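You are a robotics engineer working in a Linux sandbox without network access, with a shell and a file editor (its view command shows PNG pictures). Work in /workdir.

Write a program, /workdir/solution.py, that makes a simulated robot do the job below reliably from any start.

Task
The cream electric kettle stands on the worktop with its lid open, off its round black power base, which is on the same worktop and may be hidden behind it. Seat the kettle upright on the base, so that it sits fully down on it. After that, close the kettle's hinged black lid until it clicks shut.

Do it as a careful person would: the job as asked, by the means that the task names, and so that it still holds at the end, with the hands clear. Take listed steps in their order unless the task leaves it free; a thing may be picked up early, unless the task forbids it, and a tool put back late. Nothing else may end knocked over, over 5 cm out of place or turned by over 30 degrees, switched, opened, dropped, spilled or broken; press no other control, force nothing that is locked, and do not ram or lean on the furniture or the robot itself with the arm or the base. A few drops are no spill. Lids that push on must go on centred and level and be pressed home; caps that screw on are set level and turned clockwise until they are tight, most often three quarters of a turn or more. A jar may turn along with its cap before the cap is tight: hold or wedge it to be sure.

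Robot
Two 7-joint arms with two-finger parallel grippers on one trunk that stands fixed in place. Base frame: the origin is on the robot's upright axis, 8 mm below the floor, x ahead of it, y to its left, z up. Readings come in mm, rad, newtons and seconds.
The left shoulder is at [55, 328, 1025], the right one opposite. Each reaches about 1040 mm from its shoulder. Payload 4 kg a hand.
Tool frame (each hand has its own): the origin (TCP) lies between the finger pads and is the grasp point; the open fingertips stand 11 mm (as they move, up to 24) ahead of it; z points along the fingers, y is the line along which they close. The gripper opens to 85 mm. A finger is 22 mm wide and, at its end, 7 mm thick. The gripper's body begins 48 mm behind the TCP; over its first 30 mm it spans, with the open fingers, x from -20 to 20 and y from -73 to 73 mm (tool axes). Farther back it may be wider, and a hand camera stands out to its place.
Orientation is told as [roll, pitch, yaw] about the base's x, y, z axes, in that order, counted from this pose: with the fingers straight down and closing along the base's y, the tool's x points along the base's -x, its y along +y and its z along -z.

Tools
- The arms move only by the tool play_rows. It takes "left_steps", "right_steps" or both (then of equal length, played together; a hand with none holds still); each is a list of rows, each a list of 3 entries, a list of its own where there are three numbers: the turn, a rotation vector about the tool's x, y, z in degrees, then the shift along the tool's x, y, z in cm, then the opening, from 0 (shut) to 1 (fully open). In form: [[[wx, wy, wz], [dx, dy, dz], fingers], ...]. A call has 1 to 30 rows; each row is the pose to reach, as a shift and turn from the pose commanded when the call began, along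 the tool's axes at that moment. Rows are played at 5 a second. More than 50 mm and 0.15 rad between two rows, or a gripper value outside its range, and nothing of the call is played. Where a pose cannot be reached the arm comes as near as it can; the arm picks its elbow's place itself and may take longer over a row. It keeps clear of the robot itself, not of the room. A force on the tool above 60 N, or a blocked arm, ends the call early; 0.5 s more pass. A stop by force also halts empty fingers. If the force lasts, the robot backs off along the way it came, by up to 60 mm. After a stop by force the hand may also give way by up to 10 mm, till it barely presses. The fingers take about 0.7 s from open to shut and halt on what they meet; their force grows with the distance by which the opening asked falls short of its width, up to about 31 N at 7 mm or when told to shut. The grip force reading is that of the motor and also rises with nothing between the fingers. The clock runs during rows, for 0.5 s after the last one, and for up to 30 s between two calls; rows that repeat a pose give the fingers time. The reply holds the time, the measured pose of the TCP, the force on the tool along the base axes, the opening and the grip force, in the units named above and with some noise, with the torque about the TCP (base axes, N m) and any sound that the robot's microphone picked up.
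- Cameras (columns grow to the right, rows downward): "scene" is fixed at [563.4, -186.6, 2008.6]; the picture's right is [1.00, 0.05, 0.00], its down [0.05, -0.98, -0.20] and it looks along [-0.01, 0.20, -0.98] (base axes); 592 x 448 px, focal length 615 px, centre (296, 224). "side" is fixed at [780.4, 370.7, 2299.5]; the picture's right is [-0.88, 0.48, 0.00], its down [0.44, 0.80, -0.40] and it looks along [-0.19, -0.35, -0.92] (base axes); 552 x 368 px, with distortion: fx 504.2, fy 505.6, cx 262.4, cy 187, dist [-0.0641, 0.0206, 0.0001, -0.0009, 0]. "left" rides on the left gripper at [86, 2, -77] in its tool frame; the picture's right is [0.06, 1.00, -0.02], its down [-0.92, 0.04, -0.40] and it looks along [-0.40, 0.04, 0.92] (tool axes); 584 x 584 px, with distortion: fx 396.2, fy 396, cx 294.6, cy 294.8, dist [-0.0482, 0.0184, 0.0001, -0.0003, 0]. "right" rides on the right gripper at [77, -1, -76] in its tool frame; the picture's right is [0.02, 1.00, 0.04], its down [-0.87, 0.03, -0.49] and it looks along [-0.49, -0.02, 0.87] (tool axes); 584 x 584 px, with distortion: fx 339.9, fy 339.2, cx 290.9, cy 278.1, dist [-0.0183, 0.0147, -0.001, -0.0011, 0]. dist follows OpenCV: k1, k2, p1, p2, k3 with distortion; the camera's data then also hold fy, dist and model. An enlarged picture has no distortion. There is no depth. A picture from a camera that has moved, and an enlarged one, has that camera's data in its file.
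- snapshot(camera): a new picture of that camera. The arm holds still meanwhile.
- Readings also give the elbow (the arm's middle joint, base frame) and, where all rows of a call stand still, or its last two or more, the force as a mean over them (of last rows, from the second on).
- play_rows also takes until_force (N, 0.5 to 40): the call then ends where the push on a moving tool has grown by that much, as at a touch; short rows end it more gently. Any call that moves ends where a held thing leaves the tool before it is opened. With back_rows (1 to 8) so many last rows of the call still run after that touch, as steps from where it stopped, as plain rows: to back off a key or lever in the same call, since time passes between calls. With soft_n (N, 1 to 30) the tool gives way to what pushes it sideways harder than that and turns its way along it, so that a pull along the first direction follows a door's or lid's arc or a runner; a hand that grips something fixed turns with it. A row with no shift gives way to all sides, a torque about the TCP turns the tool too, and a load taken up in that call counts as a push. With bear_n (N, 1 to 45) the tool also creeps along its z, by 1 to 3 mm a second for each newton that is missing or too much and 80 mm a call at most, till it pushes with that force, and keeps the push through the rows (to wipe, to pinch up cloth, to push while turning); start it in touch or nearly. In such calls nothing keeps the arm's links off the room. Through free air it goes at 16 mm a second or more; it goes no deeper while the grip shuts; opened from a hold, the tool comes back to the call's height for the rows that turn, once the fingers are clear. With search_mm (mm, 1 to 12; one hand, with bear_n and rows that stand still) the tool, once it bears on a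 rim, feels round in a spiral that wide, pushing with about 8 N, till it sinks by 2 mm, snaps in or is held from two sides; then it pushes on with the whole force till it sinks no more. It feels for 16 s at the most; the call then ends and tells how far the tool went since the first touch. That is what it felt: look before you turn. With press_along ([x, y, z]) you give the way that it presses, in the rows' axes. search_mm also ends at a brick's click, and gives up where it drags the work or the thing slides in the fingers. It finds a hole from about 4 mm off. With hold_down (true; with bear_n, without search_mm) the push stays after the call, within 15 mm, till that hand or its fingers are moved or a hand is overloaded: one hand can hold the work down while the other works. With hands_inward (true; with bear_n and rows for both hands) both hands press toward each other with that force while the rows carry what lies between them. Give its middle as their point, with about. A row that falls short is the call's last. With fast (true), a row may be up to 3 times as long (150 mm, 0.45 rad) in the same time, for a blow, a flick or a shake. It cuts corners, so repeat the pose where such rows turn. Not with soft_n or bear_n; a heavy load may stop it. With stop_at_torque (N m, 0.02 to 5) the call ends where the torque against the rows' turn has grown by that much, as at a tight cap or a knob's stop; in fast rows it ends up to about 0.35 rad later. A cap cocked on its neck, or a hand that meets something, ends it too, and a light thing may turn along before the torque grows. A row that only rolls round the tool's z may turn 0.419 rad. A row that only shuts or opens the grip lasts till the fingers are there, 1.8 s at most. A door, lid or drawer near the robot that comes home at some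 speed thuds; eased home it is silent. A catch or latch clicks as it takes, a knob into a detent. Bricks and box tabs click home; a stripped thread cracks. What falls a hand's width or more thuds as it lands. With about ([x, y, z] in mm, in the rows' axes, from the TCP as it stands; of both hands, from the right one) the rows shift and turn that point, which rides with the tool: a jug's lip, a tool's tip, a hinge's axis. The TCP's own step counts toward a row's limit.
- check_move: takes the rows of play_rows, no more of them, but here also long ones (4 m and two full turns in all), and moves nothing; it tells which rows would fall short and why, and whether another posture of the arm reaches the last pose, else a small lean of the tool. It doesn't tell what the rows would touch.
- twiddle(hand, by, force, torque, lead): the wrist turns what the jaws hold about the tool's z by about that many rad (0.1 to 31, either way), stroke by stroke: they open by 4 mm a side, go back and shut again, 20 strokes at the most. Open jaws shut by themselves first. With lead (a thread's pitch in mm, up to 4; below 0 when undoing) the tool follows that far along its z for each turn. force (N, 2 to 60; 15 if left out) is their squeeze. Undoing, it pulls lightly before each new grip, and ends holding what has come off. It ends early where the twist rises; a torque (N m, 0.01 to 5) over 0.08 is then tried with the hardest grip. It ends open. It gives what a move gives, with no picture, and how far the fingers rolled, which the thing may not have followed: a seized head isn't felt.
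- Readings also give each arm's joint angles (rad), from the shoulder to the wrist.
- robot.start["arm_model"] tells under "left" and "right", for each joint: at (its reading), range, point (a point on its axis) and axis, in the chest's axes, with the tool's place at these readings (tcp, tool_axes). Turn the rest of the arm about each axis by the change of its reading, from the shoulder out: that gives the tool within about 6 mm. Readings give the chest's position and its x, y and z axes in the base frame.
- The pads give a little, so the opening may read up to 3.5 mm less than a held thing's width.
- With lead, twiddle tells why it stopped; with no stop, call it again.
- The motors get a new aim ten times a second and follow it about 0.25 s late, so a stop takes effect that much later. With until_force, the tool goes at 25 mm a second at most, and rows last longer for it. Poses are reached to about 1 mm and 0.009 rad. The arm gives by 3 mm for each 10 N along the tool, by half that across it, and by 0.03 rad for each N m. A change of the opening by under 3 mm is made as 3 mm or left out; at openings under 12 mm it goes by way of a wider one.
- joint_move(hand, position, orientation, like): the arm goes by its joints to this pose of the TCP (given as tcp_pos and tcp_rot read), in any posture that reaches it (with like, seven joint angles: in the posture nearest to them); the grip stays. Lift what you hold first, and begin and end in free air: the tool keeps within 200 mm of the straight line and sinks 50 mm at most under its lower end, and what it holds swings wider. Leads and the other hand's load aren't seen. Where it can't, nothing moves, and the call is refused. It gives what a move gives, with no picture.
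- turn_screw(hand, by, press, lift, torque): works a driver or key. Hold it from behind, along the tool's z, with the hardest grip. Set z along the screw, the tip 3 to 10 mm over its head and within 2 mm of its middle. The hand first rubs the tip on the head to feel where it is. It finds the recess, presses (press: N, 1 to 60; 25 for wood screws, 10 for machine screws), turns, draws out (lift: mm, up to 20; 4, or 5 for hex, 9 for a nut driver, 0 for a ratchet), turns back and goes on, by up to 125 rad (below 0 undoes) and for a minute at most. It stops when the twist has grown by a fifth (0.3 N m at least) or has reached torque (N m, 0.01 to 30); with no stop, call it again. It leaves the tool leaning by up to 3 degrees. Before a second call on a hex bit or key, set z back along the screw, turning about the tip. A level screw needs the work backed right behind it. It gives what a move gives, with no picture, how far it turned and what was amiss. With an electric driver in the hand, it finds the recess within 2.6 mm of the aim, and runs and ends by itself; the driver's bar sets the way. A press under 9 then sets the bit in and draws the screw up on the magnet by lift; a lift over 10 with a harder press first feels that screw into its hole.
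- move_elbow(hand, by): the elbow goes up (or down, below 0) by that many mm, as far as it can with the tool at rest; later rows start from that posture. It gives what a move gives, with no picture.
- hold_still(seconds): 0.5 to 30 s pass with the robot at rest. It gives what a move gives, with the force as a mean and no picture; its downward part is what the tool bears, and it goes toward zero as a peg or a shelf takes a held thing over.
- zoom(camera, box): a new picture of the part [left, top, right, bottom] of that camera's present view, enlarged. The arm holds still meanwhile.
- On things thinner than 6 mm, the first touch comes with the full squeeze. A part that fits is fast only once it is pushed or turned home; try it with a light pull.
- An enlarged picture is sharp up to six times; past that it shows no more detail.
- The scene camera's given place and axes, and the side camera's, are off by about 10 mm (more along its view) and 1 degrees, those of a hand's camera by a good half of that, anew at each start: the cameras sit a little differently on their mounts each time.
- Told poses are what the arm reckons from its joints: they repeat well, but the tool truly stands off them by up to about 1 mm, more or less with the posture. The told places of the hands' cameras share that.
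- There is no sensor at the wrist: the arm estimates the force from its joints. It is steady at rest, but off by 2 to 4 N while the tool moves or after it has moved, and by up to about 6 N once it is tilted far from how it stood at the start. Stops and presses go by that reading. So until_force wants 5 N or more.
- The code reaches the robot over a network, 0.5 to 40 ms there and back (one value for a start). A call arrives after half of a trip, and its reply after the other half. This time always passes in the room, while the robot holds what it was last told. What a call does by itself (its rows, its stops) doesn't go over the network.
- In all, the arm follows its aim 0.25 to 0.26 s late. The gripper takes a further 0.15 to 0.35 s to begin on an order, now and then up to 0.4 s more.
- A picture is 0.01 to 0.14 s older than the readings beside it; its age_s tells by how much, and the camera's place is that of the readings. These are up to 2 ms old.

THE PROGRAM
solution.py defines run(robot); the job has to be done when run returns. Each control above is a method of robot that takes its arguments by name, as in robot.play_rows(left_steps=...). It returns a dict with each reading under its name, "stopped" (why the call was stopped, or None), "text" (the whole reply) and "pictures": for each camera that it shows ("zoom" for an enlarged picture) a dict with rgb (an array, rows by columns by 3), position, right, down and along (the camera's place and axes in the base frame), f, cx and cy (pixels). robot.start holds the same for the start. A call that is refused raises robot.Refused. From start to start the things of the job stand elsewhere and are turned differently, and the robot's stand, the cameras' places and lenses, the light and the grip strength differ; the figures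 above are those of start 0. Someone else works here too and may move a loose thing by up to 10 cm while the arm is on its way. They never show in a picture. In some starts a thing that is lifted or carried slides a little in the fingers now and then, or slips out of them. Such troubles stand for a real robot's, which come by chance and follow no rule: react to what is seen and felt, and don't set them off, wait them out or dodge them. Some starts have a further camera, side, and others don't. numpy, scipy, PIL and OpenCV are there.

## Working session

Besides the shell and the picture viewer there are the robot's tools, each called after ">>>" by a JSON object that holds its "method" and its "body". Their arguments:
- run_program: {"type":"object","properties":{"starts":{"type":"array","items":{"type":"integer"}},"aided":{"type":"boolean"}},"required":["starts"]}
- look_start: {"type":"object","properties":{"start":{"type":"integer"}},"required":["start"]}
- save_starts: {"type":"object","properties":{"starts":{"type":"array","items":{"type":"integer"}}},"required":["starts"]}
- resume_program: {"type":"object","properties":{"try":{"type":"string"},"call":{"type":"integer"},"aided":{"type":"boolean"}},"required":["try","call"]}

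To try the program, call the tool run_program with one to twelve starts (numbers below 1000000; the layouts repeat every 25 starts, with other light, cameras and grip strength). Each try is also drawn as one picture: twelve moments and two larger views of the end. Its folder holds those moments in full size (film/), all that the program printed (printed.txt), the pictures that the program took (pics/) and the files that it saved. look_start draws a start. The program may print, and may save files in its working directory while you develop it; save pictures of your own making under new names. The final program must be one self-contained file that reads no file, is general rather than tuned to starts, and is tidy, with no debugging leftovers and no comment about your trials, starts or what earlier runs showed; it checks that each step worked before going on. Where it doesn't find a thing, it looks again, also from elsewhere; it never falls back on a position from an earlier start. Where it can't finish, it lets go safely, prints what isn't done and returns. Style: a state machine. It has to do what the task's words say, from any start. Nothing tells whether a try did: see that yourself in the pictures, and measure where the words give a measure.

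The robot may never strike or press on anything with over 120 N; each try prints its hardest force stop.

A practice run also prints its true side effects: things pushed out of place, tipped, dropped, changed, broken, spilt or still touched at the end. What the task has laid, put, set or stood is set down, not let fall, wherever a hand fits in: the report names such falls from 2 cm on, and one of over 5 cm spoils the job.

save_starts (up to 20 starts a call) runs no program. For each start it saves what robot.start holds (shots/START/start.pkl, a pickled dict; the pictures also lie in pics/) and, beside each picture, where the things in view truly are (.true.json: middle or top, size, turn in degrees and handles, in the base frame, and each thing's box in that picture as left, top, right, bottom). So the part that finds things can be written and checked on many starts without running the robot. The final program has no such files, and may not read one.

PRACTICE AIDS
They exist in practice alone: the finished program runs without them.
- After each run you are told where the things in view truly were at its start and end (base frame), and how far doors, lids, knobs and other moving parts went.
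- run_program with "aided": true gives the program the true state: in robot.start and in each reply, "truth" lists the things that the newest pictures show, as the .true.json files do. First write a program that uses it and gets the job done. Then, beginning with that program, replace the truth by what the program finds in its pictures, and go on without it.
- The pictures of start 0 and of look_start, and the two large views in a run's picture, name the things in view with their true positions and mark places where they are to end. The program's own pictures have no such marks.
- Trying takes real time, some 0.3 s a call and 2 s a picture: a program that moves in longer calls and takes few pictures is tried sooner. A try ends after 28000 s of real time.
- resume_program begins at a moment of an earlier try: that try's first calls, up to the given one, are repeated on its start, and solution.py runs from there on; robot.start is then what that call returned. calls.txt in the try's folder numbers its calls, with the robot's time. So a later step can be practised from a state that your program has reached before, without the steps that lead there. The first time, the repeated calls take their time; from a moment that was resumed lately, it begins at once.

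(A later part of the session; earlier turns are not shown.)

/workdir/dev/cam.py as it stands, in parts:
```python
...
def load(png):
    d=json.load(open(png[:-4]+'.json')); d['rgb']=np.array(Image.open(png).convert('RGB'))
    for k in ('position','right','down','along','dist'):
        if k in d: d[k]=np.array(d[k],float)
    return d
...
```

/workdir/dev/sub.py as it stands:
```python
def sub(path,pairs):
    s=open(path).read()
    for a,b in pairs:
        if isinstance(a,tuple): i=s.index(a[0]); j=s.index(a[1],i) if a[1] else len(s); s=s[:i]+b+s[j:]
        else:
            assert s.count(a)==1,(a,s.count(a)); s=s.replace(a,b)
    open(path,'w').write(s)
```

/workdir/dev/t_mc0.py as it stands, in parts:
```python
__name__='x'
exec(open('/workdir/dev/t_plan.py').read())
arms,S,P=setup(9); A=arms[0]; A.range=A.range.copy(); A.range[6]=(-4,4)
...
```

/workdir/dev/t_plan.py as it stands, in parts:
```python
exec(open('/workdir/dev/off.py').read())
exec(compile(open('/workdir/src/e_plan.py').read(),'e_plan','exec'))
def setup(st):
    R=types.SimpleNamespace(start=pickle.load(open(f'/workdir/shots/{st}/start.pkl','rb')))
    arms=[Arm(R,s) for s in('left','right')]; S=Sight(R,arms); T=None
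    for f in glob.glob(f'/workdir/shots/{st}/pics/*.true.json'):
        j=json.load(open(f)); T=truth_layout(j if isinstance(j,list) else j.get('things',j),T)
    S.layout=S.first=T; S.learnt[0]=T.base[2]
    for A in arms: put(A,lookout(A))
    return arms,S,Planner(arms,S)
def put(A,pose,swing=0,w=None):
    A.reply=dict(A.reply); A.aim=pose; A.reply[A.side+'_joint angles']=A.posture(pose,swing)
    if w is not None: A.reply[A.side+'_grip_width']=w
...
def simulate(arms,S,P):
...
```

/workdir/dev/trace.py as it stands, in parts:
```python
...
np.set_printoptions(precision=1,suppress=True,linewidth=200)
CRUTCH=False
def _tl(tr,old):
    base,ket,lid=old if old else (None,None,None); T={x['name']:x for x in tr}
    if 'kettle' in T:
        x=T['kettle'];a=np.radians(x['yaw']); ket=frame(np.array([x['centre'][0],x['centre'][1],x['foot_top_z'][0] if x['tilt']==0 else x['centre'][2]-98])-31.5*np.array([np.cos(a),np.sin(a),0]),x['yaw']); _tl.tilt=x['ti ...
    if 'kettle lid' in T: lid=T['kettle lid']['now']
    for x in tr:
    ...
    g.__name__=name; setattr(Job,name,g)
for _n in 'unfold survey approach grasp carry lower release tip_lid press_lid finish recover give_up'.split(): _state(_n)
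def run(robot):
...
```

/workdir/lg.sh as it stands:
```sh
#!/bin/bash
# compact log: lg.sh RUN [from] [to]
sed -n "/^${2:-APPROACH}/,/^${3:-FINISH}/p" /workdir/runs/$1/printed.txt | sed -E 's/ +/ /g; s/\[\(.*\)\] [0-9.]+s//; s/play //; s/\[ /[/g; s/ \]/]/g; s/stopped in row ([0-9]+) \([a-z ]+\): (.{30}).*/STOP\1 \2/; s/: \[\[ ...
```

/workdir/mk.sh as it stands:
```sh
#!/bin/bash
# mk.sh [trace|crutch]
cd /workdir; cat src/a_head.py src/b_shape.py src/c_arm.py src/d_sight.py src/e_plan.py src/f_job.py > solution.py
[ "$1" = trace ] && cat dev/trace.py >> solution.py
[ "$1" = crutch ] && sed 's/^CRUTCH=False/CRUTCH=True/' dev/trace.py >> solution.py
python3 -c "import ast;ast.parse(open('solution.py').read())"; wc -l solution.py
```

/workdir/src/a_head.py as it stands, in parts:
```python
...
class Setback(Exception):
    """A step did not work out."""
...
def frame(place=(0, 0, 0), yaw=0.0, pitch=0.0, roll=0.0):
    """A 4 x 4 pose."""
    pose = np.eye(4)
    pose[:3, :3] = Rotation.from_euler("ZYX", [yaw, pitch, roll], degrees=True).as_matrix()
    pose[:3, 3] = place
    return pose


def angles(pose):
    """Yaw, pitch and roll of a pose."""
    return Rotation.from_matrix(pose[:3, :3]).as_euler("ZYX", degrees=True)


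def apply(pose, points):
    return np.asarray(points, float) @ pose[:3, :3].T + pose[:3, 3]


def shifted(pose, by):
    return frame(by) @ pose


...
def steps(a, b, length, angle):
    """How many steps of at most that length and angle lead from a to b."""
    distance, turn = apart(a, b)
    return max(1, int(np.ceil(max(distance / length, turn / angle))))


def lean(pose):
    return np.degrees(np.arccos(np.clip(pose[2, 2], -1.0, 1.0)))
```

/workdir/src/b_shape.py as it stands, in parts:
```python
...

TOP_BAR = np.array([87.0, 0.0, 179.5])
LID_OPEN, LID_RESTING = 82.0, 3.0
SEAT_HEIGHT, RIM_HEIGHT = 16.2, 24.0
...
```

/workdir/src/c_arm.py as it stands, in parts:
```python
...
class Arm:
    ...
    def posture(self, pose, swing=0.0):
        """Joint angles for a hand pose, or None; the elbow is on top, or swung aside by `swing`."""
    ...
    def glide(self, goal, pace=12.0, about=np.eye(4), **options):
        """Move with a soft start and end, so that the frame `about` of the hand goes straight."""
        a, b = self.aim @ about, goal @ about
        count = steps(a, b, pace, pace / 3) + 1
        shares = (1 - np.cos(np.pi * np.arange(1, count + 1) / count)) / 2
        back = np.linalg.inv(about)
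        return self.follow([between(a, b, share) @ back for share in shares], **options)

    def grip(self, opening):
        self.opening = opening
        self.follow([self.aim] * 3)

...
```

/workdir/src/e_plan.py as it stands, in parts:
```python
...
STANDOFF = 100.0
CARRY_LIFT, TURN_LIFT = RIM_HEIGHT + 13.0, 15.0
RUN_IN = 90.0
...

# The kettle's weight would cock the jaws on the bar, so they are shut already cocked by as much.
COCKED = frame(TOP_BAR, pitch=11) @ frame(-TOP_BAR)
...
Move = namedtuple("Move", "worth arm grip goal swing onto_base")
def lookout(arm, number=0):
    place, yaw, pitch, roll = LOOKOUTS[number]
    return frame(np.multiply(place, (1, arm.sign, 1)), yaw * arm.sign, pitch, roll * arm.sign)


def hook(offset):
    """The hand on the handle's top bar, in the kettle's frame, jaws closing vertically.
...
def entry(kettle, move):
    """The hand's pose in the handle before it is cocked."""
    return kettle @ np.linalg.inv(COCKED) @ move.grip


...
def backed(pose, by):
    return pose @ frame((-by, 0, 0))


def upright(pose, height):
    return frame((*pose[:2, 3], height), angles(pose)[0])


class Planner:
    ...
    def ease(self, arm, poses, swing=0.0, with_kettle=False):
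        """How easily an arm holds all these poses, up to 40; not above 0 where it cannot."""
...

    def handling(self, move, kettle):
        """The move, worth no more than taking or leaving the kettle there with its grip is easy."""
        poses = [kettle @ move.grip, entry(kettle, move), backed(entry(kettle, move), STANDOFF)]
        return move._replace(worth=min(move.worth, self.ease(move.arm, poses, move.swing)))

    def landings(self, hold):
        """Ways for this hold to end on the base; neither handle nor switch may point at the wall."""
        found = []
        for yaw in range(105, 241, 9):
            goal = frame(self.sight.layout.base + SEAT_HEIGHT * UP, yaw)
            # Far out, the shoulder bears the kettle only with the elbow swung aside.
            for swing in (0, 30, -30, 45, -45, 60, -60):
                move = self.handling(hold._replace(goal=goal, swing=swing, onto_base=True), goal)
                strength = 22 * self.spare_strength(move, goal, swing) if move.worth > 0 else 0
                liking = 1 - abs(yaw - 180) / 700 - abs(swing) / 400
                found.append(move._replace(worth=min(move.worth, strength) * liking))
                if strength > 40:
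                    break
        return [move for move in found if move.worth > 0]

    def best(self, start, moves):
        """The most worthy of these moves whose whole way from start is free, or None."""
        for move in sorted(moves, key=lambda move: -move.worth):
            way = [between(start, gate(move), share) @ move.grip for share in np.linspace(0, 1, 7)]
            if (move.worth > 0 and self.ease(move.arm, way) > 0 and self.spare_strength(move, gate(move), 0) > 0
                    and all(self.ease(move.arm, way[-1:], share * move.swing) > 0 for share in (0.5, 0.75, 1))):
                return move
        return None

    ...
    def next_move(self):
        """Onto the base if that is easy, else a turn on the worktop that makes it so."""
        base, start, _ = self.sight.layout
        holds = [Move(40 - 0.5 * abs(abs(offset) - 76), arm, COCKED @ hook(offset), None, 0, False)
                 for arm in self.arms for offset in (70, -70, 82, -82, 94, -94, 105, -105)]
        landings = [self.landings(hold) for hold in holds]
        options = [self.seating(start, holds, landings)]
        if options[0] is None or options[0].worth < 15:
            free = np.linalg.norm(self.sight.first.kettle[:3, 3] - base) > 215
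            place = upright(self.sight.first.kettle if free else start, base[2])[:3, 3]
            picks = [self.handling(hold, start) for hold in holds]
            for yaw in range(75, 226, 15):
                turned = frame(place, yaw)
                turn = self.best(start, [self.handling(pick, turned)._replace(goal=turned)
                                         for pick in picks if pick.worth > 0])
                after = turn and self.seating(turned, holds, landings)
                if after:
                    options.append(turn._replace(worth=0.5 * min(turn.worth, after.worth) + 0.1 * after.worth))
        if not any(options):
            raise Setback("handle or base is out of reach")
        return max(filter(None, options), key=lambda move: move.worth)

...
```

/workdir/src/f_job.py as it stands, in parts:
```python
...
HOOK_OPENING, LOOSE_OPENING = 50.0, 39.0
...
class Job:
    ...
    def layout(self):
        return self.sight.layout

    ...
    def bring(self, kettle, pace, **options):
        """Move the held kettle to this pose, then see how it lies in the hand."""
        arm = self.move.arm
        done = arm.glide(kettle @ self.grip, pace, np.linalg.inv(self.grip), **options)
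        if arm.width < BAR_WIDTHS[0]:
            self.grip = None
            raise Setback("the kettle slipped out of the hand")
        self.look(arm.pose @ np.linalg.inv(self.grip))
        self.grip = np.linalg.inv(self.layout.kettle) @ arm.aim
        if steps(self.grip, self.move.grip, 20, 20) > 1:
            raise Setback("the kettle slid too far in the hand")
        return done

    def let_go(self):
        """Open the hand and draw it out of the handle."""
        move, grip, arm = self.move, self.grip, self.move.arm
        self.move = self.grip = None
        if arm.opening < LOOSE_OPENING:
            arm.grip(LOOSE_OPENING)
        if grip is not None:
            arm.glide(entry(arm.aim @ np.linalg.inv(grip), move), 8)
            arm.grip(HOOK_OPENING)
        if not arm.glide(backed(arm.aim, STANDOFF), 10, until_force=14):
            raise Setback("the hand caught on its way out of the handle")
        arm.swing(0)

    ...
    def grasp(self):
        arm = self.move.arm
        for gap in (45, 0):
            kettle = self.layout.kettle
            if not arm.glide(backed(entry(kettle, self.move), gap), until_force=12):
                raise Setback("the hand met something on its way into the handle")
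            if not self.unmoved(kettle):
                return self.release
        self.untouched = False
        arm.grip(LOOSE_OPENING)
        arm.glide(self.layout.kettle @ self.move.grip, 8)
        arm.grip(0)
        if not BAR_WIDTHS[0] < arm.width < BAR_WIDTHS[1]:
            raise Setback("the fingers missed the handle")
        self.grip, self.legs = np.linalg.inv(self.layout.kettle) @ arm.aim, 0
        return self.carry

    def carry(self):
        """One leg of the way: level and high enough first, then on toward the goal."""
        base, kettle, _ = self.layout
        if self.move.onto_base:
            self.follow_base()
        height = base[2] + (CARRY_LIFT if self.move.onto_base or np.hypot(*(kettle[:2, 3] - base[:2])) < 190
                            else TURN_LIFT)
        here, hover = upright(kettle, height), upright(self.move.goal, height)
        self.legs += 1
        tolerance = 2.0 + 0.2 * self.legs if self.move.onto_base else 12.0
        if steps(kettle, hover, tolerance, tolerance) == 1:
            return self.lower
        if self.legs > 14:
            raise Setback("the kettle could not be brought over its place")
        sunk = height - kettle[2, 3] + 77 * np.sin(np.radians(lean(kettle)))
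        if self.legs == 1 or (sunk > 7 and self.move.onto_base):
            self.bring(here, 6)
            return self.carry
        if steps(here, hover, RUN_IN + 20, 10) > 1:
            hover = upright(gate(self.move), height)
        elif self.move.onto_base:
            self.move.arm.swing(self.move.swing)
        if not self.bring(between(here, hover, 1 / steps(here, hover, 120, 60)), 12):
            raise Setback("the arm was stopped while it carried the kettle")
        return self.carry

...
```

```bash
cd /workdir && export OMP_NUM_THREADS=1 && python3 - <<'E'
exec(open('dev/sub.py').read())
sub('src/e_plan.py',[
("CARRY_LIFT, TURN_LIFT = RIM_HEIGHT + 13.0, 15.0","FIRST_LIFT, TURN_LIFT, CARRY_LIFT = 12.0, 15.0, RIM_HEIGHT + 13.0"),
("# The kettle's weight would cock","# Angles between fingers and bar at which the hand fits, and how well each holds.\nHOOKS = {70: 38, 82: 35, 94: 27, 104: 20, 110: 8}\n# The kettle's weight would cock"),
(("    def handling(","    def landings("),'''    def handling(self, move, kettle):
        """The move, worth no more than taking or leaving the kettle there with its grip is easy."""
        inside = entry(kettle, move)
        way_in = self.ease(move.arm, [inside, backed(inside, STANDOFF)], move.swing)
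        cocking = self.ease(move.arm, [kettle @ move.grip], move.swing)
        if kettle is not move.goal:
            cocking = max(cocking, 5.0)  # at a pinch the kettle can be taken with the jaws level
        return move._replace(worth=min(move.worth, way_in, cocking))

'''),
("for share in np.linspace(0, 1, 7)]","for share in np.linspace(0.2, 1, 6)]"),
('''        holds = [Move(40 - 0.5 * abs(abs(offset) - 76), arm, COCKED @ hook(offset), None, 0, False)
                 for arm in self.arms for offset in (70, -70, 82, -82, 94, -94, 105, -105)]
''','''        holds = [Move(worth, arm, COCKED @ hook(side * offset), None, 0, False)
                 for arm in self.arms for offset, worth in HOOKS.items() for side in (1, -1)]
'''),
("[self.handling(pick, turned)._replace(goal=turned)","[self.handling(pick._replace(goal=turned), turned)"),
])
sub('src/f_job.py',[
('''        arm.grip(LOOSE_OPENING)
        arm.glide(self.layout.kettle @ self.move.grip, 8)
        arm.grip(0)
''','''        arm.grip(LOOSE_OPENING)
        cocked = self.layout.kettle @ self.move.grip
        if arm.posture(cocked) is not None:
            arm.glide(cocked, 8)
        arm.grip(0)
'''),
('''        self.grip, self.legs = np.linalg.inv(self.layout.kettle) @ arm.aim, 0
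        return self.carry
''','''        self.grip, self.legs = np.linalg.inv(self.layout.kettle) @ arm.aim, 0
        return self.lift

    def lift(self):
        """Level the kettle just above where it stood, where it cannot tilt far while the grip beds in."""
        arm, height = self.move.arm, self.layout.kettle[2, 3] + FIRST_LIFT
        for _ in range(9):
            level = upright(self.layout.kettle, height)
            if arm.posture(level @ self.grip) is None:
                # The wrist is at its stop; veering about the foot's front edge frees it.
                level = level @ frame(TOE, 10 * arm.sign) @ frame(-TOE)
            self.bring(level, 4)
            if lean(self.layout.kettle) < 1.8:
                return self.carry
        raise Setback("the grip does not hold the kettle level")
'''),
("        if self.legs == 1 or (sunk > 7 and self.move.onto_base):\n","        if sunk > (7 if self.move.onto_base else TURN_LIFT):\n"),
("steps(self.grip, self.move.grip, 20, 20) > 1","steps(self.grip, self.move.grip, 24, 26) > 1"),
("+ 77 * np.sin(","- TOE[0] * np.sin("),
])
sub('src/b_shape.py',[("TOP_BAR = np.array([87.0, 0.0, 179.5])\n","TOP_BAR, TOE = np.array([87.0, 0.0, 179.5]), np.array([-77.0, 0.0, 0.0])\n")])
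E
cat > dev/t_mc.py <<'E'
__name__='x'
exec(open('/workdir/dev/t_plan.py').read())
seed=int(sys.argv[1]); N=int(sys.argv[2]); what=sys.argv[3]; rng=np.random.default_rng(seed); bad=0
for i in range(N):
    st=int(rng.integers(14)); arms,S,P=setup(st); T=S.layout
    while True:
        a=rng.uniform(0,6.283); d=rng.uniform(50,100)*np.array([np.cos(a),np.sin(a),0])
        L=T._replace(kettle=shifted(T.kettle,d)@frame(yaw=rng.uniform(-8,8))) if what=='k' else T._replace(base=T.base+d)
        if np.linalg.norm(L.kettle[:3,3]-L.base)>172 and np.linalg.norm(apply(L.kettle,(137,0,0))-L.base)>90 and L.kettle[0,3]>500 and L.base[0]<T.kettle[0,3]+345: break
    S.layout=L
    for A in arms: put(A,lookout(A,2))
    r=simulate(arms,S,P); bad+='FAIL' in r
    import re
    w=min([int(x) for x in re.findall(r' w(\d+)',r)] or [0])
    if 'FAIL' in r or w<8: print(st,d[:2].astype(int),'ket',L.kettle[:2,3].astype(int),int(angles(L.kettle)[0]),'base',L.base[:2].astype(int),r,flush=True)
print('bad',bad,'of',N)
E
(timeout 500 python3 dev/t_mc.py 1 90 k > /tmp/a.txt 2>&1 &) ; timeout 500 python3 dev/t_mc.py 2 70 b > /tmp/b.txt 2>&1; sleep 45; cut -c1-230 /tmp/a.txt; cut -c1-230 /tmp/b.txt
```

```text
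9 [42 62] ket [689  20] -15 base [911 -56] left w6 off110 yaw90 sw0 TURN (3 hops) right w36 off70 yaw132 sw30 (4 hops) tip right 60/10 (4 hops) press right 0/5 (1 hops) (6 hops)
9 [-9 55] ket [637  14] -17 base [911 -56] left w6 off104 yaw90 sw0 TURN (3 hops) right w36 off70 yaw132 sw30 (4 hops) tip right 60/10 (4 hops) press right 0/5 (1 hops) (6 hops)
9 [ 24 -47] ket [671 -88] -16 base [911 -56] left w6 off110 yaw90 sw0 TURN (3 hops) right w36 off70 yaw132 sw30 (4 hops) tip right 60/10 (4 hops) press right 0/5 (1 hops) (6 hops)
3 [ 27 -45] ket [ 668 -108] -6 base [ 978 -108] left w7 off110 yaw75 sw0 TURN (3 hops) right w29 off70 yaw123 sw-60 (5 hops) tip right 60/10 (4 hops) press right 0/5 (1 hops) (6 hops)
bad 0 of 90
7 [-21 -69] ket [675 -58] 175 base [ 843 -148] right w39 off70 yaw123 sw0 (5 hops) tip right 60/10 (3 hops) press right 0/5 (1 hops) FAIL the right arm has no free way
9 [ 51 -12] ket [646 -41] -9 base [962 -68] left w7 off110 yaw90 sw0 TURN (3 hops) right w33 off70 yaw132 sw-60 (4 hops) tip right 45/10 (4 hops) press right 0/5 (1 hops) (6 hops)
1 [-19 -60] ket [543 -96] -9 base [ 808 -214] left w17 off94 yaw90 sw0 TURN (3 hops) right w39 off70 yaw123 sw0 (4 hops) tip right 60/10 (3 hops) press right 0/5 (1 hops) FAIL the right arm has no free way
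6 [ 24 -76] ket [621  62] -154 base [893 -20] left w26 off-94 yaw213 sw-30 (5 hops) FAIL the lid is out of reach
bad 3 of 70
```

```bash
cd /workdir && python3 - <<'E'
s=open('dev/trace.py').read()
s=s.replace("CRUTCH=False\n","""CRUTCH=False
import builtins
def print(*a):
    with open('log.txt','a') as f: builtins.print(*a,file=f)
    if str(a[0]).startswith(('Setback','The ','Not ','  PLAN')): builtins.print(*a)
""",1)
s=s.replace("approach grasp carry","approach grasp lift carry")
open('dev/trace.py','w').write(s)
E
sed -i 's/printed.txt/log.txt/' lg.sh; ./mk.sh trace; df -h /workdir | tail -1; du -sh runs
```

```text
1234 solution.py
/dev/vda        252G  3.3G   78G   4% /
1.5G	runs
```

>>> {"method": "run_program", "body": {"starts": [9,6,7,8,10,11,12,13], "aided": true}}

```text
start 9: the program ran to its end; ended at 333 s after 227 calls; force stops 0; side effects: none; picture: runs/012_start9/film.png
truly, at the start (base frame, mm): kettle middle [678.0, -47.0, 1018.0], turned -10.0 degrees; kettle base top [911.0, -56.0, 936.0], turned -79.0 degrees; kettle lid middle [700.0, -50.0, 1176.0], turned to 82.0 degrees (shut 0.0, open 82.0); towel warmer door middle [711.0, -463.0, 1119.0], turned to 0.0 degrees (shut 0.0, open 110.0); kettle switch middle [686.0, -146.0, 942.0], turned to 0.0 degrees (shut 0.0, open 14.0); sponge middle [561.0, 149.0, 936.0]; towel warmer switch middle [711.0, -612.0, 954.0], turned to -7.0 degrees (shut -7.0, open 7.0); dish cloth middle [867.0, -464.0, 1261.0], its own corners [[734.0, -327.0, 1261.0], [730.0, -587.0, 1261.0], [993.0, -595.0, 1261.0], [997.0, -335.0, 1263.0]], 100% lying open; top right counter drawer middle [729.0, -490.0, 798.0], slid to 0.0 (shut 0.0, open 475.0)
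truly, at the end (base frame, mm): kettle middle [890.0, -33.0, 1034.0], turned 132.0 degrees; kettle base top [911.0, -56.0, 936.0], turned -79.0 degrees; kettle lid middle [908.0, -54.0, 1135.0], turned to -0.0 degrees (shut 0.0, open 82.0); towel warmer door middle [711.0, -463.0, 1119.0], turned to 0.0 degrees (shut 0.0, open 110.0); sponge middle [561.0, 149.0, 936.0]
truly, parts that move: kettle lid turns from 0 (shut) to 82 (open) degrees: 82 at the start, -0 to 82 on the way, -0 at the end; towel warmer door turns from 0 (shut) to 110 (open) degrees: 0 at the start, 0 to 0 on the way, 0 at the end; kettle switch turns from 0 (shut) to 14 (open) degrees: 0 at the start, 0 to 0 on the way, 0 at the end; towel warmer switch turns from -7 (shut) to 7 (open) degrees: -7 at the start, -7 to -7 on the way, -7 at the end; top right counter drawer slides from 0 (shut) to 475 (open) mm: 0 at the start, 0 to 0 on the way, 0 at the end; soap dispenser pump slides from 0 (shut) to 14 (open) mm: -0 at the start, -0 to -0 on the way, -0 at the end
  PLAN 7.6 left offset 110 from [647.1 -41.8 920.2] -10 to [650.7 -45.1 920.2] 90 swing 0 1.9s
  PLAN 17.1 left offset 94 from [560.  -32.3 920.1] -9 to [650.7 -45.1 920.1] 90 swing 0 1.9s
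  PLAN 36.3 right offset 70 from [651.8 -46.5 920.2] 90 to [911.5 -55.6 936.4] 132 swing 30 1.6s
The kettle is seated on its base.
The lid is shut.

start 6: the program ran to its end; ended at 232 s after 169 calls; force stops 0; side effects: none; picture: runs/012_start6/film.png
truly, at the start (base frame, mm): kettle middle [593.0, 49.0, 1010.0], turned -155.0 degrees; kettle base top [869.0, 56.0, 929.0], turned 4.0 degrees; kettle lid middle [574.0, 40.0, 1168.0], turned to 82.0 degrees (shut 0.0, open 82.0); towel warmer door middle [729.0, -365.0, 1111.0], turned to 0.0 degrees (shut 0.0, open 110.0); sponge middle [605.0, 230.0, 928.0]; kettle switch middle [531.0, 127.0, 934.0], turned to 0.0 degrees (shut 0.0, open 14.0); dish cloth middle [885.0, -353.0, 1253.0], its own corners [[741.0, -227.0, 1253.0], [758.0, -487.0, 1253.0], [1020.0, -474.0, 1253.0], [1004.0, -214.0, 1255.0]], 100% lying open; top right counter drawer middle [749.0, -390.0, 790.0], slid to 0.0 (shut 0.0, open 475.0)
truly, at the end (base frame, mm): kettle middle [840.0, 44.0, 1026.0], turned -156.0 degrees; kettle base top [869.0, 56.0, 929.0], turned 4.0 degrees; kettle lid middle [866.0, 55.0, 1127.0], turned to -0.0 degrees (shut 0.0, open 82.0); towel warmer door middle [729.0, -365.0, 1111.0], turned to 0.0 degrees (shut 0.0, open 110.0); sponge middle [605.0, 230.0, 928.0]
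truly, parts that move: kettle lid turns from 0 (shut) to 82 (open) degrees: 82 at the start, -0 to 82 on the way, -0 at the end; towel warmer door turns from 0 (shut) to 110 (open) degrees: 0 at the start, 0 to 0 on the way, 0 at the end; kettle switch turns from 0 (shut) to 14 (open) degrees: 0 at the start, 0 to 0 on the way, 0 at the end; top right counter drawer slides from 0 (shut) to 475 (open) mm: 0 at the start, 0 to 0 on the way, 0 at the end; soap dispenser pump slides from 0 (shut) to 13 (open) mm: -0 at the start, -0 to -0 on the way, -0 at the end
  PLAN 28.8 left offset -94 from [620.3  63.4 911.1] -155 to [867.8  57.1 927.3] -156 swing 0 1.2s
The kettle is seated on its base.
The lid is shut.

start 7: the program ran to its end; ended at 275 s after 179 calls; force stops 0; side effects: none; picture: runs/012_start7/film.png
truly, at the start (base frame, mm): kettle middle [644.0, -56.0, 1016.0], turned 175.0 degrees; kettle base top [865.0, -79.0, 935.0], turned -3.0 degrees; kettle lid middle [622.0, -54.0, 1175.0], turned to 82.0 degrees (shut 0.0, open 82.0); towel warmer door middle [670.0, -477.0, 1117.0], turned to 0.0 degrees (shut 0.0, open 110.0); sponge middle [576.0, 145.0, 935.0]; kettle switch middle [629.0, 43.0, 940.0], turned to -0.0 degrees (shut 0.0, open 14.0); towel warmer switch middle [662.0, -626.0, 952.0], turned to -7.0 degrees (shut -7.0, open 7.0)
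truly, at the end (base frame, mm): kettle middle [834.0, -83.0, 1032.0], turned -174.0 degrees; kettle base top [865.0, -79.0, 935.0], turned -3.0 degrees; kettle lid middle [862.0, -81.0, 1133.0], turned to -0.0 degrees (shut 0.0, open 82.0); towel warmer door middle [670.0, -477.0, 1117.0], turned to 0.0 degrees (shut 0.0, open 110.0); sponge middle [576.0, 145.0, 935.0]
truly, parts that move: kettle lid turns from 0 (shut) to 82 (open) degrees: 82 at the start, -0 to 82 on the way, -0 at the end; towel warmer door turns from 0 (shut) to 110 (open) degrees: 0 at the start, 0 to 0 on the way, 0 at the end; kettle switch turns from 0 (shut) to 14 (open) degrees: -0 at the start, -0 to -0 on the way, 0 at the end; towel warmer switch turns from -7 (shut) to 7 (open) degrees: -7 at the start, -7 to -7 on the way, -7 at the end; soap dispenser pump slides from 0 (shut) to 14 (open) mm: -0 at the start, -0 to -0 on the way, -0 at the end
  PLAN 39.7 right offset 70 from [674.7 -59.  919.1] 175 to [864.3 -79.8 935.3] 141 swing 0 1.4s
  PLAN 38.6 left offset -70 from [ 685.5 -128.1  919.2] 174 to [864.2 -80.1 935.4] -174 swing -30 1.4s
The kettle is seated on its base.
The lid is shut.

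start 8: the program ran to its end; ended at 237 s after 164 calls; force stops 0; side effects: none; picture: runs/012_start8/film.png
truly, at the start (base frame, mm): kettle middle [579.0, -15.0, 1005.0], turned 166.0 degrees; kettle base top [850.0, -46.0, 924.0], turned -4.0 degrees; kettle lid middle [558.0, -11.0, 1163.0], turned to 82.0 degrees (shut 0.0, open 82.0); towel warmer door middle [649.0, -442.0, 1106.0], turned to 0.0 degrees (shut 0.0, open 110.0); sponge middle [599.0, 182.0, 923.0]; kettle switch middle [579.0, 84.0, 929.0], turned to -0.0 degrees (shut 0.0, open 14.0); towel warmer switch middle [639.0, -591.0, 941.0], turned to -7.0 degrees (shut -7.0, open 7.0)
truly, at the end (base frame, mm): kettle middle [818.0, -50.0, 1021.0], turned -174.0 degrees; kettle base top [850.0, -46.0, 924.0], turned -4.0 degrees; kettle lid middle [845.0, -47.0, 1122.0], turned to -0.0 degrees (shut 0.0, open 82.0); towel warmer door middle [649.0, -442.0, 1106.0], turned to 0.0 degrees (shut 0.0, open 110.0); sponge middle [599.0, 182.0, 923.0]; dish cloth middle [805.0, -454.0, 1248.0], its own corners [[681.0, -308.0, 1248.0], [660.0, -568.0, 1248.0], [921.0, -593.0, 1248.0], [943.0, -334.0, 1250.0]], 100% lying open
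truly, parts that move: kettle lid turns from 0 (shut) to 82 (open) degrees: 82 at the start, -0 to 82 on the way, -0 at the end; towel warmer door turns from 0 (shut) to 110 (open) degrees: 0 at the start, 0 to 0 on the way, 0 at the end; kettle switch turns from 0 (shut) to 14 (open) degrees: -0 at the start, -0 to -0 on the way, 0 at the end; towel warmer switch turns from -7 (shut) to 7 (open) degrees: -7 at the start, -7 to -7 on the way, -7 at the end; soap dispenser pump slides from 0 (shut) to 13 (open) mm: -0 at the start, -0 to -0 on the way, -0 at the end
  PLAN 41.5 left offset -70 from [608.1 -23.5 906.5] 166 to [848.  -46.9 922.7] -174 swing 0 1.1s
The kettle is seated on its base.
The lid is shut.

start 10: the program ran to its end; ended at 228 s after 157 calls; force stops 0; side effects: none; picture: runs/012_start10/film.png
truly, at the start (base frame, mm): kettle middle [618.0, -2.0, 1004.0], turned 176.0 degrees; kettle base top [871.0, -14.0, 923.0], turned -1.0 degrees; kettle lid middle [596.0, 0.0, 1162.0], turned to 82.0 degrees (shut 0.0, open 82.0); towel warmer door middle [694.0, -421.0, 1105.0], turned to 0.0 degrees (shut 0.0, open 110.0); sponge middle [645.0, 214.0, 922.0]; kettle switch middle [602.0, 96.0, 928.0], turned to 0.0 degrees (shut 0.0, open 14.0)
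truly, at the end (base frame, mm): kettle middle [841.0, -21.0, 1020.0], turned -165.0 degrees; kettle base top [871.0, -14.0, 923.0], turned -1.0 degrees; kettle lid middle [868.0, -14.0, 1121.0], turned to -0.0 degrees (shut 0.0, open 82.0); towel warmer door middle [694.0, -421.0, 1105.0], turned to 0.0 degrees (shut 0.0, open 110.0); sponge middle [645.0, 214.0, 922.0]
truly, parts that move: kettle lid turns from 0 (shut) to 82 (open) degrees: 82 at the start, -0 to 82 on the way, -0 at the end; towel warmer door turns from 0 (shut) to 110 (open) degrees: 0 at the start, 0 to 0 on the way, 0 at the end; kettle switch turns from 0 (shut) to 14 (open) degrees: 0 at the start, 0 to 0 on the way, 0 at the end; soap dispenser pump slides from 0 (shut) to 12 (open) mm: -0 at the start, -0 to -0 on the way, -0 at the end
  PLAN 41.0 left offset -70 from [648.5  -4.8 905.4] 175 to [870.2 -14.7 921.6] -165 swing 0 1.2s
The kettle is seated on its base.
The lid is shut.

start 11: the program ran to its end; ended at 237 s after 158 calls; force stops 0; side effects: none; picture: runs/012_start11/film.png
truly, at the start (base frame, mm): kettle middle [574.0, 3.0, 1011.0], turned -151.0 degrees; kettle base top [853.0, -27.0, 929.0], turned -2.0 degrees; kettle lid middle [555.0, -8.0, 1169.0], turned to 82.0 degrees (shut 0.0, open 82.0); towel warmer door middle [669.0, -431.0, 1112.0], turned to 0.0 degrees (shut 0.0, open 110.0); sponge middle [566.0, 188.0, 929.0]; kettle switch middle [507.0, 76.0, 935.0], turned to 0.0 degrees (shut 0.0, open 14.0)
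truly, at the end (base frame, mm): kettle middle [828.0, -44.0, 1027.0], turned -148.0 degrees; kettle base top [853.0, -27.0, 929.0], turned -2.0 degrees; kettle lid middle [852.0, -29.0, 1127.0], turned to -0.0 degrees (shut 0.0, open 82.0); towel warmer door middle [669.0, -431.0, 1112.0], turned to 0.0 degrees (shut 0.0, open 110.0); sponge middle [566.0, 188.0, 929.0]; dish cloth middle [825.0, -436.0, 1253.0], its own corners [[696.0, -296.0, 1254.0], [684.0, -556.0, 1254.0], [947.0, -570.0, 1254.0], [958.0, -311.0, 1256.0]], 100% lying open
truly, parts that move: kettle lid turns from 0 (shut) to 82 (open) degrees: 82 at the start, -0 to 82 on the way, -0 at the end; towel warmer door turns from 0 (shut) to 110 (open) degrees: 0 at the start, 0 to 0 on the way, 0 at the end; kettle switch turns from 0 (shut) to 14 (open) degrees: 0 at the start, 0 to 0 on the way, 0 at the end; soap dispenser pump slides from 0 (shut) to 12 (open) mm: -0 at the start, -0 to -0 on the way, -0 at the end
  PLAN 28.4 left offset -94 from [601.4  17.6 912.8] -151 to [853.  -27.6 929. ] -147 swing 0 1.2s
The kettle is seated on its base.
The lid is shut.

start 12: the program ran to its end; ended at 246 s after 167 calls; force stops 0; side effects: none; picture: runs/012_start12/film.png
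truly, at the start (base frame, mm): kettle middle [625.0, 57.0, 1000.0], turned 165.0 degrees; kettle base top [914.0, 51.0, 919.0], turned 56.0 degrees; kettle lid middle [604.0, 62.0, 1159.0], turned to 82.0 degrees (shut 0.0, open 82.0); sponge middle [548.0, 289.0, 919.0]; towel warmer door middle [702.0, -372.0, 1102.0], turned to 0.0 degrees (shut 0.0, open 110.0); kettle switch middle [627.0, 157.0, 925.0], turned to -0.0 degrees (shut 0.0, open 14.0)
truly, at the end (base frame, mm): kettle middle [883.0, 47.0, 1016.0], turned -174.0 degrees; kettle base top [914.0, 51.0, 919.0], turned 56.0 degrees; kettle lid middle [911.0, 50.0, 1117.0], turned to -0.0 degrees (shut 0.0, open 82.0); towel warmer door middle [702.0, -372.0, 1102.0], turned to 0.0 degrees (shut 0.0, open 110.0); sponge middle [548.0, 289.0, 919.0]; dish cloth middle [859.0, -369.0, 1243.0], its own corners [[723.0, -235.0, 1244.0], [724.0, -496.0, 1244.0], [987.0, -498.0, 1244.0], [986.0, -238.0, 1245.0]], 100% lying open
truly, parts that move: kettle lid turns from 0 (shut) to 82 (open) degrees: 82 at the start, -0 to 82 on the way, -0 at the end; towel warmer door turns from 0 (shut) to 110 (open) degrees: 0 at the start, 0 to 0 on the way, 0 at the end; kettle switch turns from 0 (shut) to 14 (open) degrees: -0 at the start, -0 to -0 on the way, 0 at the end; soap dispenser pump slides from 0 (shut) to 13 (open) mm: -0 at the start, -0 to -0 on the way, -0 at the end
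  PLAN 38.6 left offset -70 from [655.2  48.8 902.7] 165 to [914.1  50.5 918.9] -174 swing -30 1.4s
  PLAN 38.6 left offset -70 from [696.5 -19.3 902.9] 165 to [913.9  50.4 919.1] -174 swing -30 1.5s
The kettle is seated on its base.
The lid is shut.

start 13: the program ran to its end; ended at 830 s after 946 calls; force stops 0; side effects: none; picture: runs/012_start13/film.png
truly, at the start (base frame, mm): kettle middle [651.0, 84.0, 1017.0], turned 1.0 degrees; kettle base top [891.0, 67.0, 936.0], turned -172.0 degrees; kettle lid middle [673.0, 85.0, 1176.0], turned to 82.0 degrees (shut 0.0, open 82.0); sponge middle [523.0, 265.0, 936.0]; towel warmer door middle [694.0, -361.0, 1118.0], turned to 0.0 degrees (shut 0.0, open 110.0); towel warmer switch middle [701.0, -510.0, 953.0], turned to -7.0 degrees (shut -7.0, open 7.0)
truly, at the end (base frame, mm): kettle middle [656.0, 109.0, 1017.0], turned 132.0 degrees; kettle base top [891.0, 67.0, 936.0], turned -172.0 degrees; kettle lid middle [641.0, 125.0, 1176.0], turned to 82.0 degrees (shut 0.0, open 82.0); towel warmer door middle [694.0, -361.0, 1118.0], turned to 0.0 degrees (shut 0.0, open 110.0); sponge middle [523.0, 265.0, 936.0]; dish cloth middle [850.0, -354.0, 1260.0], its own corners [[710.0, -224.0, 1261.0], [719.0, -484.0, 1261.0], [981.0, -479.0, 1260.0], [973.0, -219.0, 1262.0]], 100% lying open
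truly, parts that move: kettle lid turns from 0 (shut) to 82 (open) degrees: 82 at the start, 75.8 to 82 on the way, 82 at the end; towel warmer door turns from 0 (shut) to 110 (open) degrees: 0 at the start, 0 to 0 on the way, 0 at the end; towel warmer switch turns from -7 (shut) to 7 (open) degrees: -7 at the start, -7 to -7 on the way, -7 at the end; kettle switch turns from 0 (shut) to 14 (open) degrees: -0 at the start, -0 to -0 on the way, 0 at the end; soap dispenser pump slides from 0 (shut) to 13 (open) mm: -0 at the start, -0 to -0 on the way, -0 at the end; tap lever turns from 0 (shut) to 40 (open) degrees: 0 at the start, 0 to 0 on the way, 0 at the end
  PLAN 26.7 left offset 94 from [620.9  84.5 918.2] 1 to [892.7  67.6 934.4] 105 swing 0 1.1s
  PLAN 39.2 left offset 70 from [896.2  68.1 942.7] 105 to [892.5  67.8 934.2] 132 swing 0 1.2s
  PLAN 39.2 left offset 70 from [894.8  67.7 938.6] 132 to [892.4  67.7 934.2] 132 swing 0 1.2s
  PLAN 39.2 left offset 70 from [893.9  67.4 942. ] 132 to [892.5  67.5 934.3] 132 swing 0 1.2s
  PLAN 39.2 left offset 70 from [895.6  66.1 938.5] 131 to [892.7  67.1 934.3] 132 swing 0 1.1s
  PLAN 39.2 left offset 70 from [893.9  67.1 941.9] 132 to [892.8  66.9 934.4] 132 swing 0 1.1s
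  PLAN 39.2 left offset 70 from [896.6  65.1 942.5] 131 to [893.   66.5 934.4] 132 swing 0 1.1s
  PLAN 39.2 left offset 70 from [896.5  64.  942.6] 131 to [893.1  66.2 934.4] 132 swing 0 1.2s
  PLAN 39.2 left offset 70 from [896.2  64.8 938.7] 131 to [893.3  66.1 934.4] 132 swing 0 1.2s
  PLAN 39.2 left offset 70 from [896.4  63.8 942.6] 131 to [893.2  66.2 934.5] 132 swing 0 1.1s
  PLAN 39.2 left offset 70 from [894.6  66.4 938.8] 131 to [893.1  66.2 934.6] 132 swing 0 1.1s
  PLAN 39.2 left offset 70 from [895.6  64.7 942.1] 132 to [892.5  66.4 934.9] 132 swing 0 1.3s
  PLAN 39.2 left offset 70 from [896.4  64.  942.5] 131 to [893.1  66.2 934.7] 132 swing 0 1.2s
  PLAN 39.2 left offset 70 from [896.7  63.9 942.7] 131 to [893.4  65.9 934.6] 132 swing 0 1.2s
  PLAN 39.2 left offset 70 from [896.9  64.  938.7] 131 to [893.6  65.8 934.6] 132 swing 0 1.2s
  PLAN 39.2 left offset 70 from [897.4  64.  942.5] 131 to [893.6  65.8 934.5] 132 swing 0 1.2s
Not done: the kettle is not seated on its base.
Not done: the lid has not clicked shut.
```

```bash
cd /workdir && W=170 ./lg.sh 012_start13 GRASP FINISH | head -75
```

```text
GRASP
 left 149.5 [705.0, 135.7, 1097.8] F [-0.5, -1.5, -2.3] w 50.5 0.1 [-0.2 1. -0. 1.1 1.6 -1.6 -2.6] 
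 look 5 True x1  ERR base [1.3 0.8 -1.] ket [1.4 1.2 -1.] yaw -0.2 lean 0.0/0 lid 81.6/82.0
 left 152.7 [708.7, 90.8, 1097.6] F [-0.9, -2.2, -2.3] w 50.5 0.0 [-0.1 1. -0. 1.1 1.6 -1.6 -2.6] 
 look 6 True x1  ERR base [1.3 0.8 -0.9] ket [1.4 1.2 -0.9] yaw -0.1 lean 0.0/0 lid 81.5/82.0
 left 154.9 [708.5, 90.5, 1097.8] F [-0.8, -2.0, -2.3] w 39.1 0.0 [-0.1 1. -0. 1.1 1.6 -1.6 -2.6] 
 left 156.7 [708.4, 90.8, 1098.0] F [0.1, -3.0, -2.6] w 39.1 0.1 [-0.1 1. -0. 1.1 1.6 -1.6 -2.8] 
 left 158.4 [708.8, 91.0, 1098.6] F [1.8, -2.2, 0.2] w 29.1 35.9 [-0.1 1. -0. 1.1 1.6 -1.6 -2.8] 
LIFT
 left 159.7 [709.0, 91.5, 1108.2] F [-0.2, -2.6, -11.2] w 28.8 36.1 [-0.1 1. -0. 1.1 1.6 -1.6 -2.8] 
 look 7 True x1  ERR base [1.2 0.7 -1.] ket [0.3 2. -2.2] yaw -0.4 lean 0.6/1 lid 81.5/81.9
 left 162.2 [707.1, 91.7, 1136.1] F [0.7, -1.9, -11.0] w 28.8 35.7 [-0.1 0.9 -0. 1.1 1.6 -1.6 -2.9] 
 look 8 True x1  ERR base [1.3 0.7 -1.] ket [0.5 1.3 -0.] yaw -0.3 lean 0.4/0 lid 81.6/81.9
 left 165.7 [778.3, 133.7, 1136.5] F [-0.3, -3.2, -10.5] w 28.5 36.2 [-0.1 0.7 -0. 1.5 1.2 -1.1 -2.5] 
 look 9 True x1  ERR base [1.3 0.5 -1.] ket [-0.7 0.7 0.5] yaw 0.4 lean 0.7/1 lid 82.6/81.8
 left 169.6 [824.1, 158.7, 1134.9] F [0.4, -2.7, -8.3] w 26.0 35.7 [0.3 0.6 0.1 1.7 0.2 -0.8 -1.9] 
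 look 10 True x1  ERR base [1.1 0.4 -1.] ket [-9.7 -7. 3.6] yaw 0.0 lean 7.9/8 lid 81.9/81.9
 left 173.1 [863.5, 152.9, 1135.1] F [-0.5, -1.6, -9.1] w 26.0 35.5 [0.7 0.9 0.5 1.3 -1.1 -0.8 -1.] 
 look 11 True x1  ERR base [1.1 0.8 -1.] ket [2.2 2.2 -1.9] yaw 0.0 lean 1.1/1 lid 82.4/81.8
 left 177.4 [864.7, 154.5, 1134.5] F [-0.6, -2.1, -8.5] w 26.0 36.3 [0.5 0.9 -0. 1.3 -1. -1. -0.8] 
 look 12 True x1  ERR base [1.2 0.8 -1.] ket [1.8 0.7 -0.4] yaw -0.3 lean 0.4/0 lid 82.0/81.8
LOWER
 left 180.0 [864.7, 156.0, 1121.5] F [-0.5, 0.0, 3.2] w 26.0 35.8 [0.5 0.9 0. 1.3 -1. -1. -0.9] 
 look 13 True x1  ERR base [1.4 0.8 -1.] ket [3.3 0.3 -0.9] yaw -0.1 lean 1.4/1 lid 82.4/81.8
RELEASE
 left 183.8 [864.5, 156.5, 1120.2] F [0.0, -1.8, -0.5] w 39.7 0.1 [0.5 0.9 0. 1.3 -1. -1. -0.9] 
 left 184.9 [865.0, 152.3, 1120.5] F [0.9, -2.5, -0.3] w 39.7 0.0 [0.5 0.9 -0. 1.3 -1.1 -1. -0.8] 
 left 186.4 [865.0, 152.3, 1120.5] F [0.9, -2.6, -0.5] w 50.5 0.0 [0.5 0.9 -0. 1.3 -1.1 -1. -0.8] 
 left 191.2 [770.4, 120.2, 1118.7] F [0.3, -2.9, -0.9] w 50.5 0.1 [0.6 0.8 -0. 1.6 -1.1 -1.2 -0.9] 
 look 14 True x1  ERR base [1.5 0.8 -1.] ket [3.1 0.5 -0.3] yaw -0.3 lean 1.4/2 lid 82.0/81.8
APPROACH
 PLAN 39.2 left offset 70 from [896.2 68.1 942.7] 105 to [892.5 67.8 934.2] 132 swing 0 1.2s
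 left 194.2 [770.5, 120.3, 1118.7] F [0.2, -2.8, -0.9] w 50.5 0.0 [0.6 0.8 -0. 1.6 -1.1 -1.2 -0.9] 
 look 15 True x1  ERR base [1.3 0.8 -1.] ket [2.8 0.4 -0.] yaw -0.4 lean 1.4/2 lid 81.9/81.8
 look 16 True x1  ERR base [1.4 0.8 -1.] ket [3. 0.5 -0.1] yaw -0.3 lean 1.5/2 lid 82.0/81.8
GRASP
 left 202.8 [820.4, 158.3, 1119.8] F [-0.3, -2.1, -1.9] w 50.5 0.0 [0.3 0.7 0. 1.7 -0.3 -0.9 -1.4] 
 look 17 True x1  ERR base [1.4 0.8 -1.] ket [2.9 0.5 -0.1] yaw -0.3 lean 1.4/2 lid 82.2/81.8
 left 205.9 [864.9, 154.1, 1121.0] F [-1.1, -2.4, -0.3] w 50.5 0.1 [0.3 0.8 0. 1.6 -0.3 -0.8 -1.4] 
 look 18 True x1  ERR base [1.5 0.8 -1.] ket [3.2 0.6 -0.5] yaw -0.3 lean 1.4/2 lid 82.2/81.8
 left 208.1 [864.9, 153.8, 1121.2] F [-1.0, -2.4, -0.4] w 39.7 0.2 [0.3 0.8 0. 1.6 -0.3 -0.8 -1.4] 
 left 209.8 [865.7, 153.6, 1120.8] F [0.4, -3.9, -0.2] w 39.7 0.0 [0.3 0.8 -0. 1.6 -0.3 -0.9 -1.5] 
 left 211.3 [865.1, 155.9, 1120.5] F [-1.1, 0.0, -0.9] w 28.8 36.3 [0.3 0.8 -0. 1.6 -0.3 -0.9 -1.5] 
LIFT
 left 212.6 [869.7, 152.8, 1130.3] F [0.2, -2.5, -9.6] w 28.8 35.8 [0.3 0.8 -0. 1.5 -0.3 -0.8 -1.5] 
 look 19 True x1  ERR base [1.6 0.6 -1.] ket [3.7 0.1 -1.8] yaw 0.4 lean 1.6/2 lid 82.3/81.8
 left 216.4 [829.5, 130.6, 1139.1] F [-0.3, -3.0, -9.9] w 27.6 35.7 [0.6 0.9 0.1 1.3 -1.2 -1.1 -0.9] 
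 look 20 True x1  ERR base [1.6 0.8 -1.1] ket [6.3 -3. 1.3] yaw -0.4 lean 3.4/4 lid 82.0/81.9
 left 218.2 [828.9, 131.4, 1135.3] F [0.4, -2.3, -8.3] w 27.6 36.3 [0.6 0.9 0.1 1.3 -1.3 -1.1 -0.8] 
 look 21 True x1  ERR base [1.5 0.9 -1.] ket [2.1 0.5 0.1] yaw -0.0 lean 0.3/0 lid 82.2/81.9
LOWER
 left 220.8 [828.6, 133.1, 1120.2] F [-1.8, -1.4, 1.2] w 26.7 35.7 [0.6 0.9 0.1 1.3 -1.3 -1.1 -0.8] 
 look 22 True x1  ERR base [1.4 0.7 -1.] ket [4. -0.2 -0.3] yaw -0.3 lean 1.6/2 lid 82.2/81.9
RELEASE
 left 224.2 [828.8, 133.0, 1118.0] F [0.0, -1.7, -0.2] w 39.1 0.0 [0.6 0.9 0.1 1.3 -1.3 -1.1 -0.8] 
 left 225.5 [829.3, 131.3, 1117.7] F [0.1, -4.6, -2.9] w 39.1 1.0 [0.6 0.9 0.1 1.3 -1.2 -1.1 -0.8] 
 left 227.1 [829.3, 131.4, 1118.8] F [0.8, -2.2, -0.5] w 50.5 0.1 [0.6 0.9 0.1 1.3 -1.2 -1.1 -0.8] 
 left 231.8 [735.7, 94.7, 1117.3] F [0.3, -1.3, -1.0] w 50.5 0.0 [0.8 0.8 0. 1.6 -1.2 -1.2 -0.8] 
 look 23 True x1  ERR base [1.4 0.7 -1.] ket [-2.3 6.1 -2.4] yaw -0.2 lean 3.3/3 lid 82.0/81.8
APPROACH
 PLAN 39.2 left offset 70 from [894.8 67.7 938.6] 132 to [892.4 67.7 934.2] 132 swing 0 1.2s
 left 234.9 [736.0, 94.9, 1117.2] F [0.4, -1.3, -1.0] w 50.5 0.1 [0.8 0.8 0. 1.6 -1.2 -1.2 -0.8] 
 look 24 True x1  ERR base [1.4 0.6 -1.] ket [-2.3 6. -2.4] yaw -0.2 lean 3.3/3 lid 82.0/81.8
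GRASP
 left 239.6 [795.8, 104.8, 1123.4] F [0.5, -1.2, 0.6] w 50.5 0.0 [0.7 0.8 0. 1.4 -1.2 -1.1 -0.6] 
 look 25 True x1  ERR base [1.4 0.8 -1.] ket [-2.2 6.1 -2.5] yaw -0.2 lean 3.4/3 lid 82.3/81.8
 left 242.6 [837.2, 120.9, 1122.4] F [0.2, -2.6, 0.2] w 50.5 0.0 [0.6 0.9 0. 1.3 -1.2 -1. -0.6] 
 look 26 True x1  ERR base [1.4 0.8 -0.9] ket [-2. 6. -2.6] yaw -0.1 lean 3.3/3 lid 82.1/81.8
 left 244.8 [836.9, 120.7, 1122.5] F [0.2, -2.6, 0.1] w 39.1 0.1 [0.6 0.9 0. 1.3 -1.2 -1. -0.6] 
 left 246.5 [837.4, 121.2, 1121.3] F [0.2, -2.0, -0.6] w 39.1 0.1 [0.6 0.9 0. 1.3 -1.2 -1.1 -0.9] 
 left 248.0 [836.7, 122.1, 1122.4] F [-1.5, -0.8, 0.5] w 29.4 36.5 [0.6 0.9 0. 1.3 -1.2 -1.1 -0.8] 
LIFT
 left 249.3 [832.5, 130.4, 1125.5] F [-0.8, -2.3, -9.1] w 28.5 35.7 [0.6 0.9 0. 1.3 -1.1 -1.1 -0.9] 
 look 27 True x1  ERR base [1.5 0.6 -1.] ket [4. -1.3 0.2] yaw 0.3 lean 1.8/2 lid 82.1/81.8
 left 251.8 [836.3, 126.8, 1134.5] F [-0.5, -2.1, -9.5] w 28.5 36.0 [0.6 0.9 0. 1.3 -1.2 -1.1 -0.9] 
```

```bash
cd /workdir && export OMP_NUM_THREADS=1 && python3 - <<'E'
import pickle,cv2,numpy as np
ims=[]
for n in (2,):
    d=pickle.load(open('runs/012_start13/look%02d.pkl'%n,'rb'))
    for c,p,_ in d['rec'][0]['shots']:
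        im=p['rgb']; s=440/im.shape[0]; ims.append(cv2.resize(np.uint8(255*(im/255.)**0.55),None,fx=s,fy=s)[:440,:,::-1]); print(c,im.shape)
cv2.imwrite('pics/m.png',np.hstack(ims[:3]))
E
```

```text
scene (448, 592, 3)
right (584, 584, 3)
left (584, 584, 3)
side (372, 552, 3)
```

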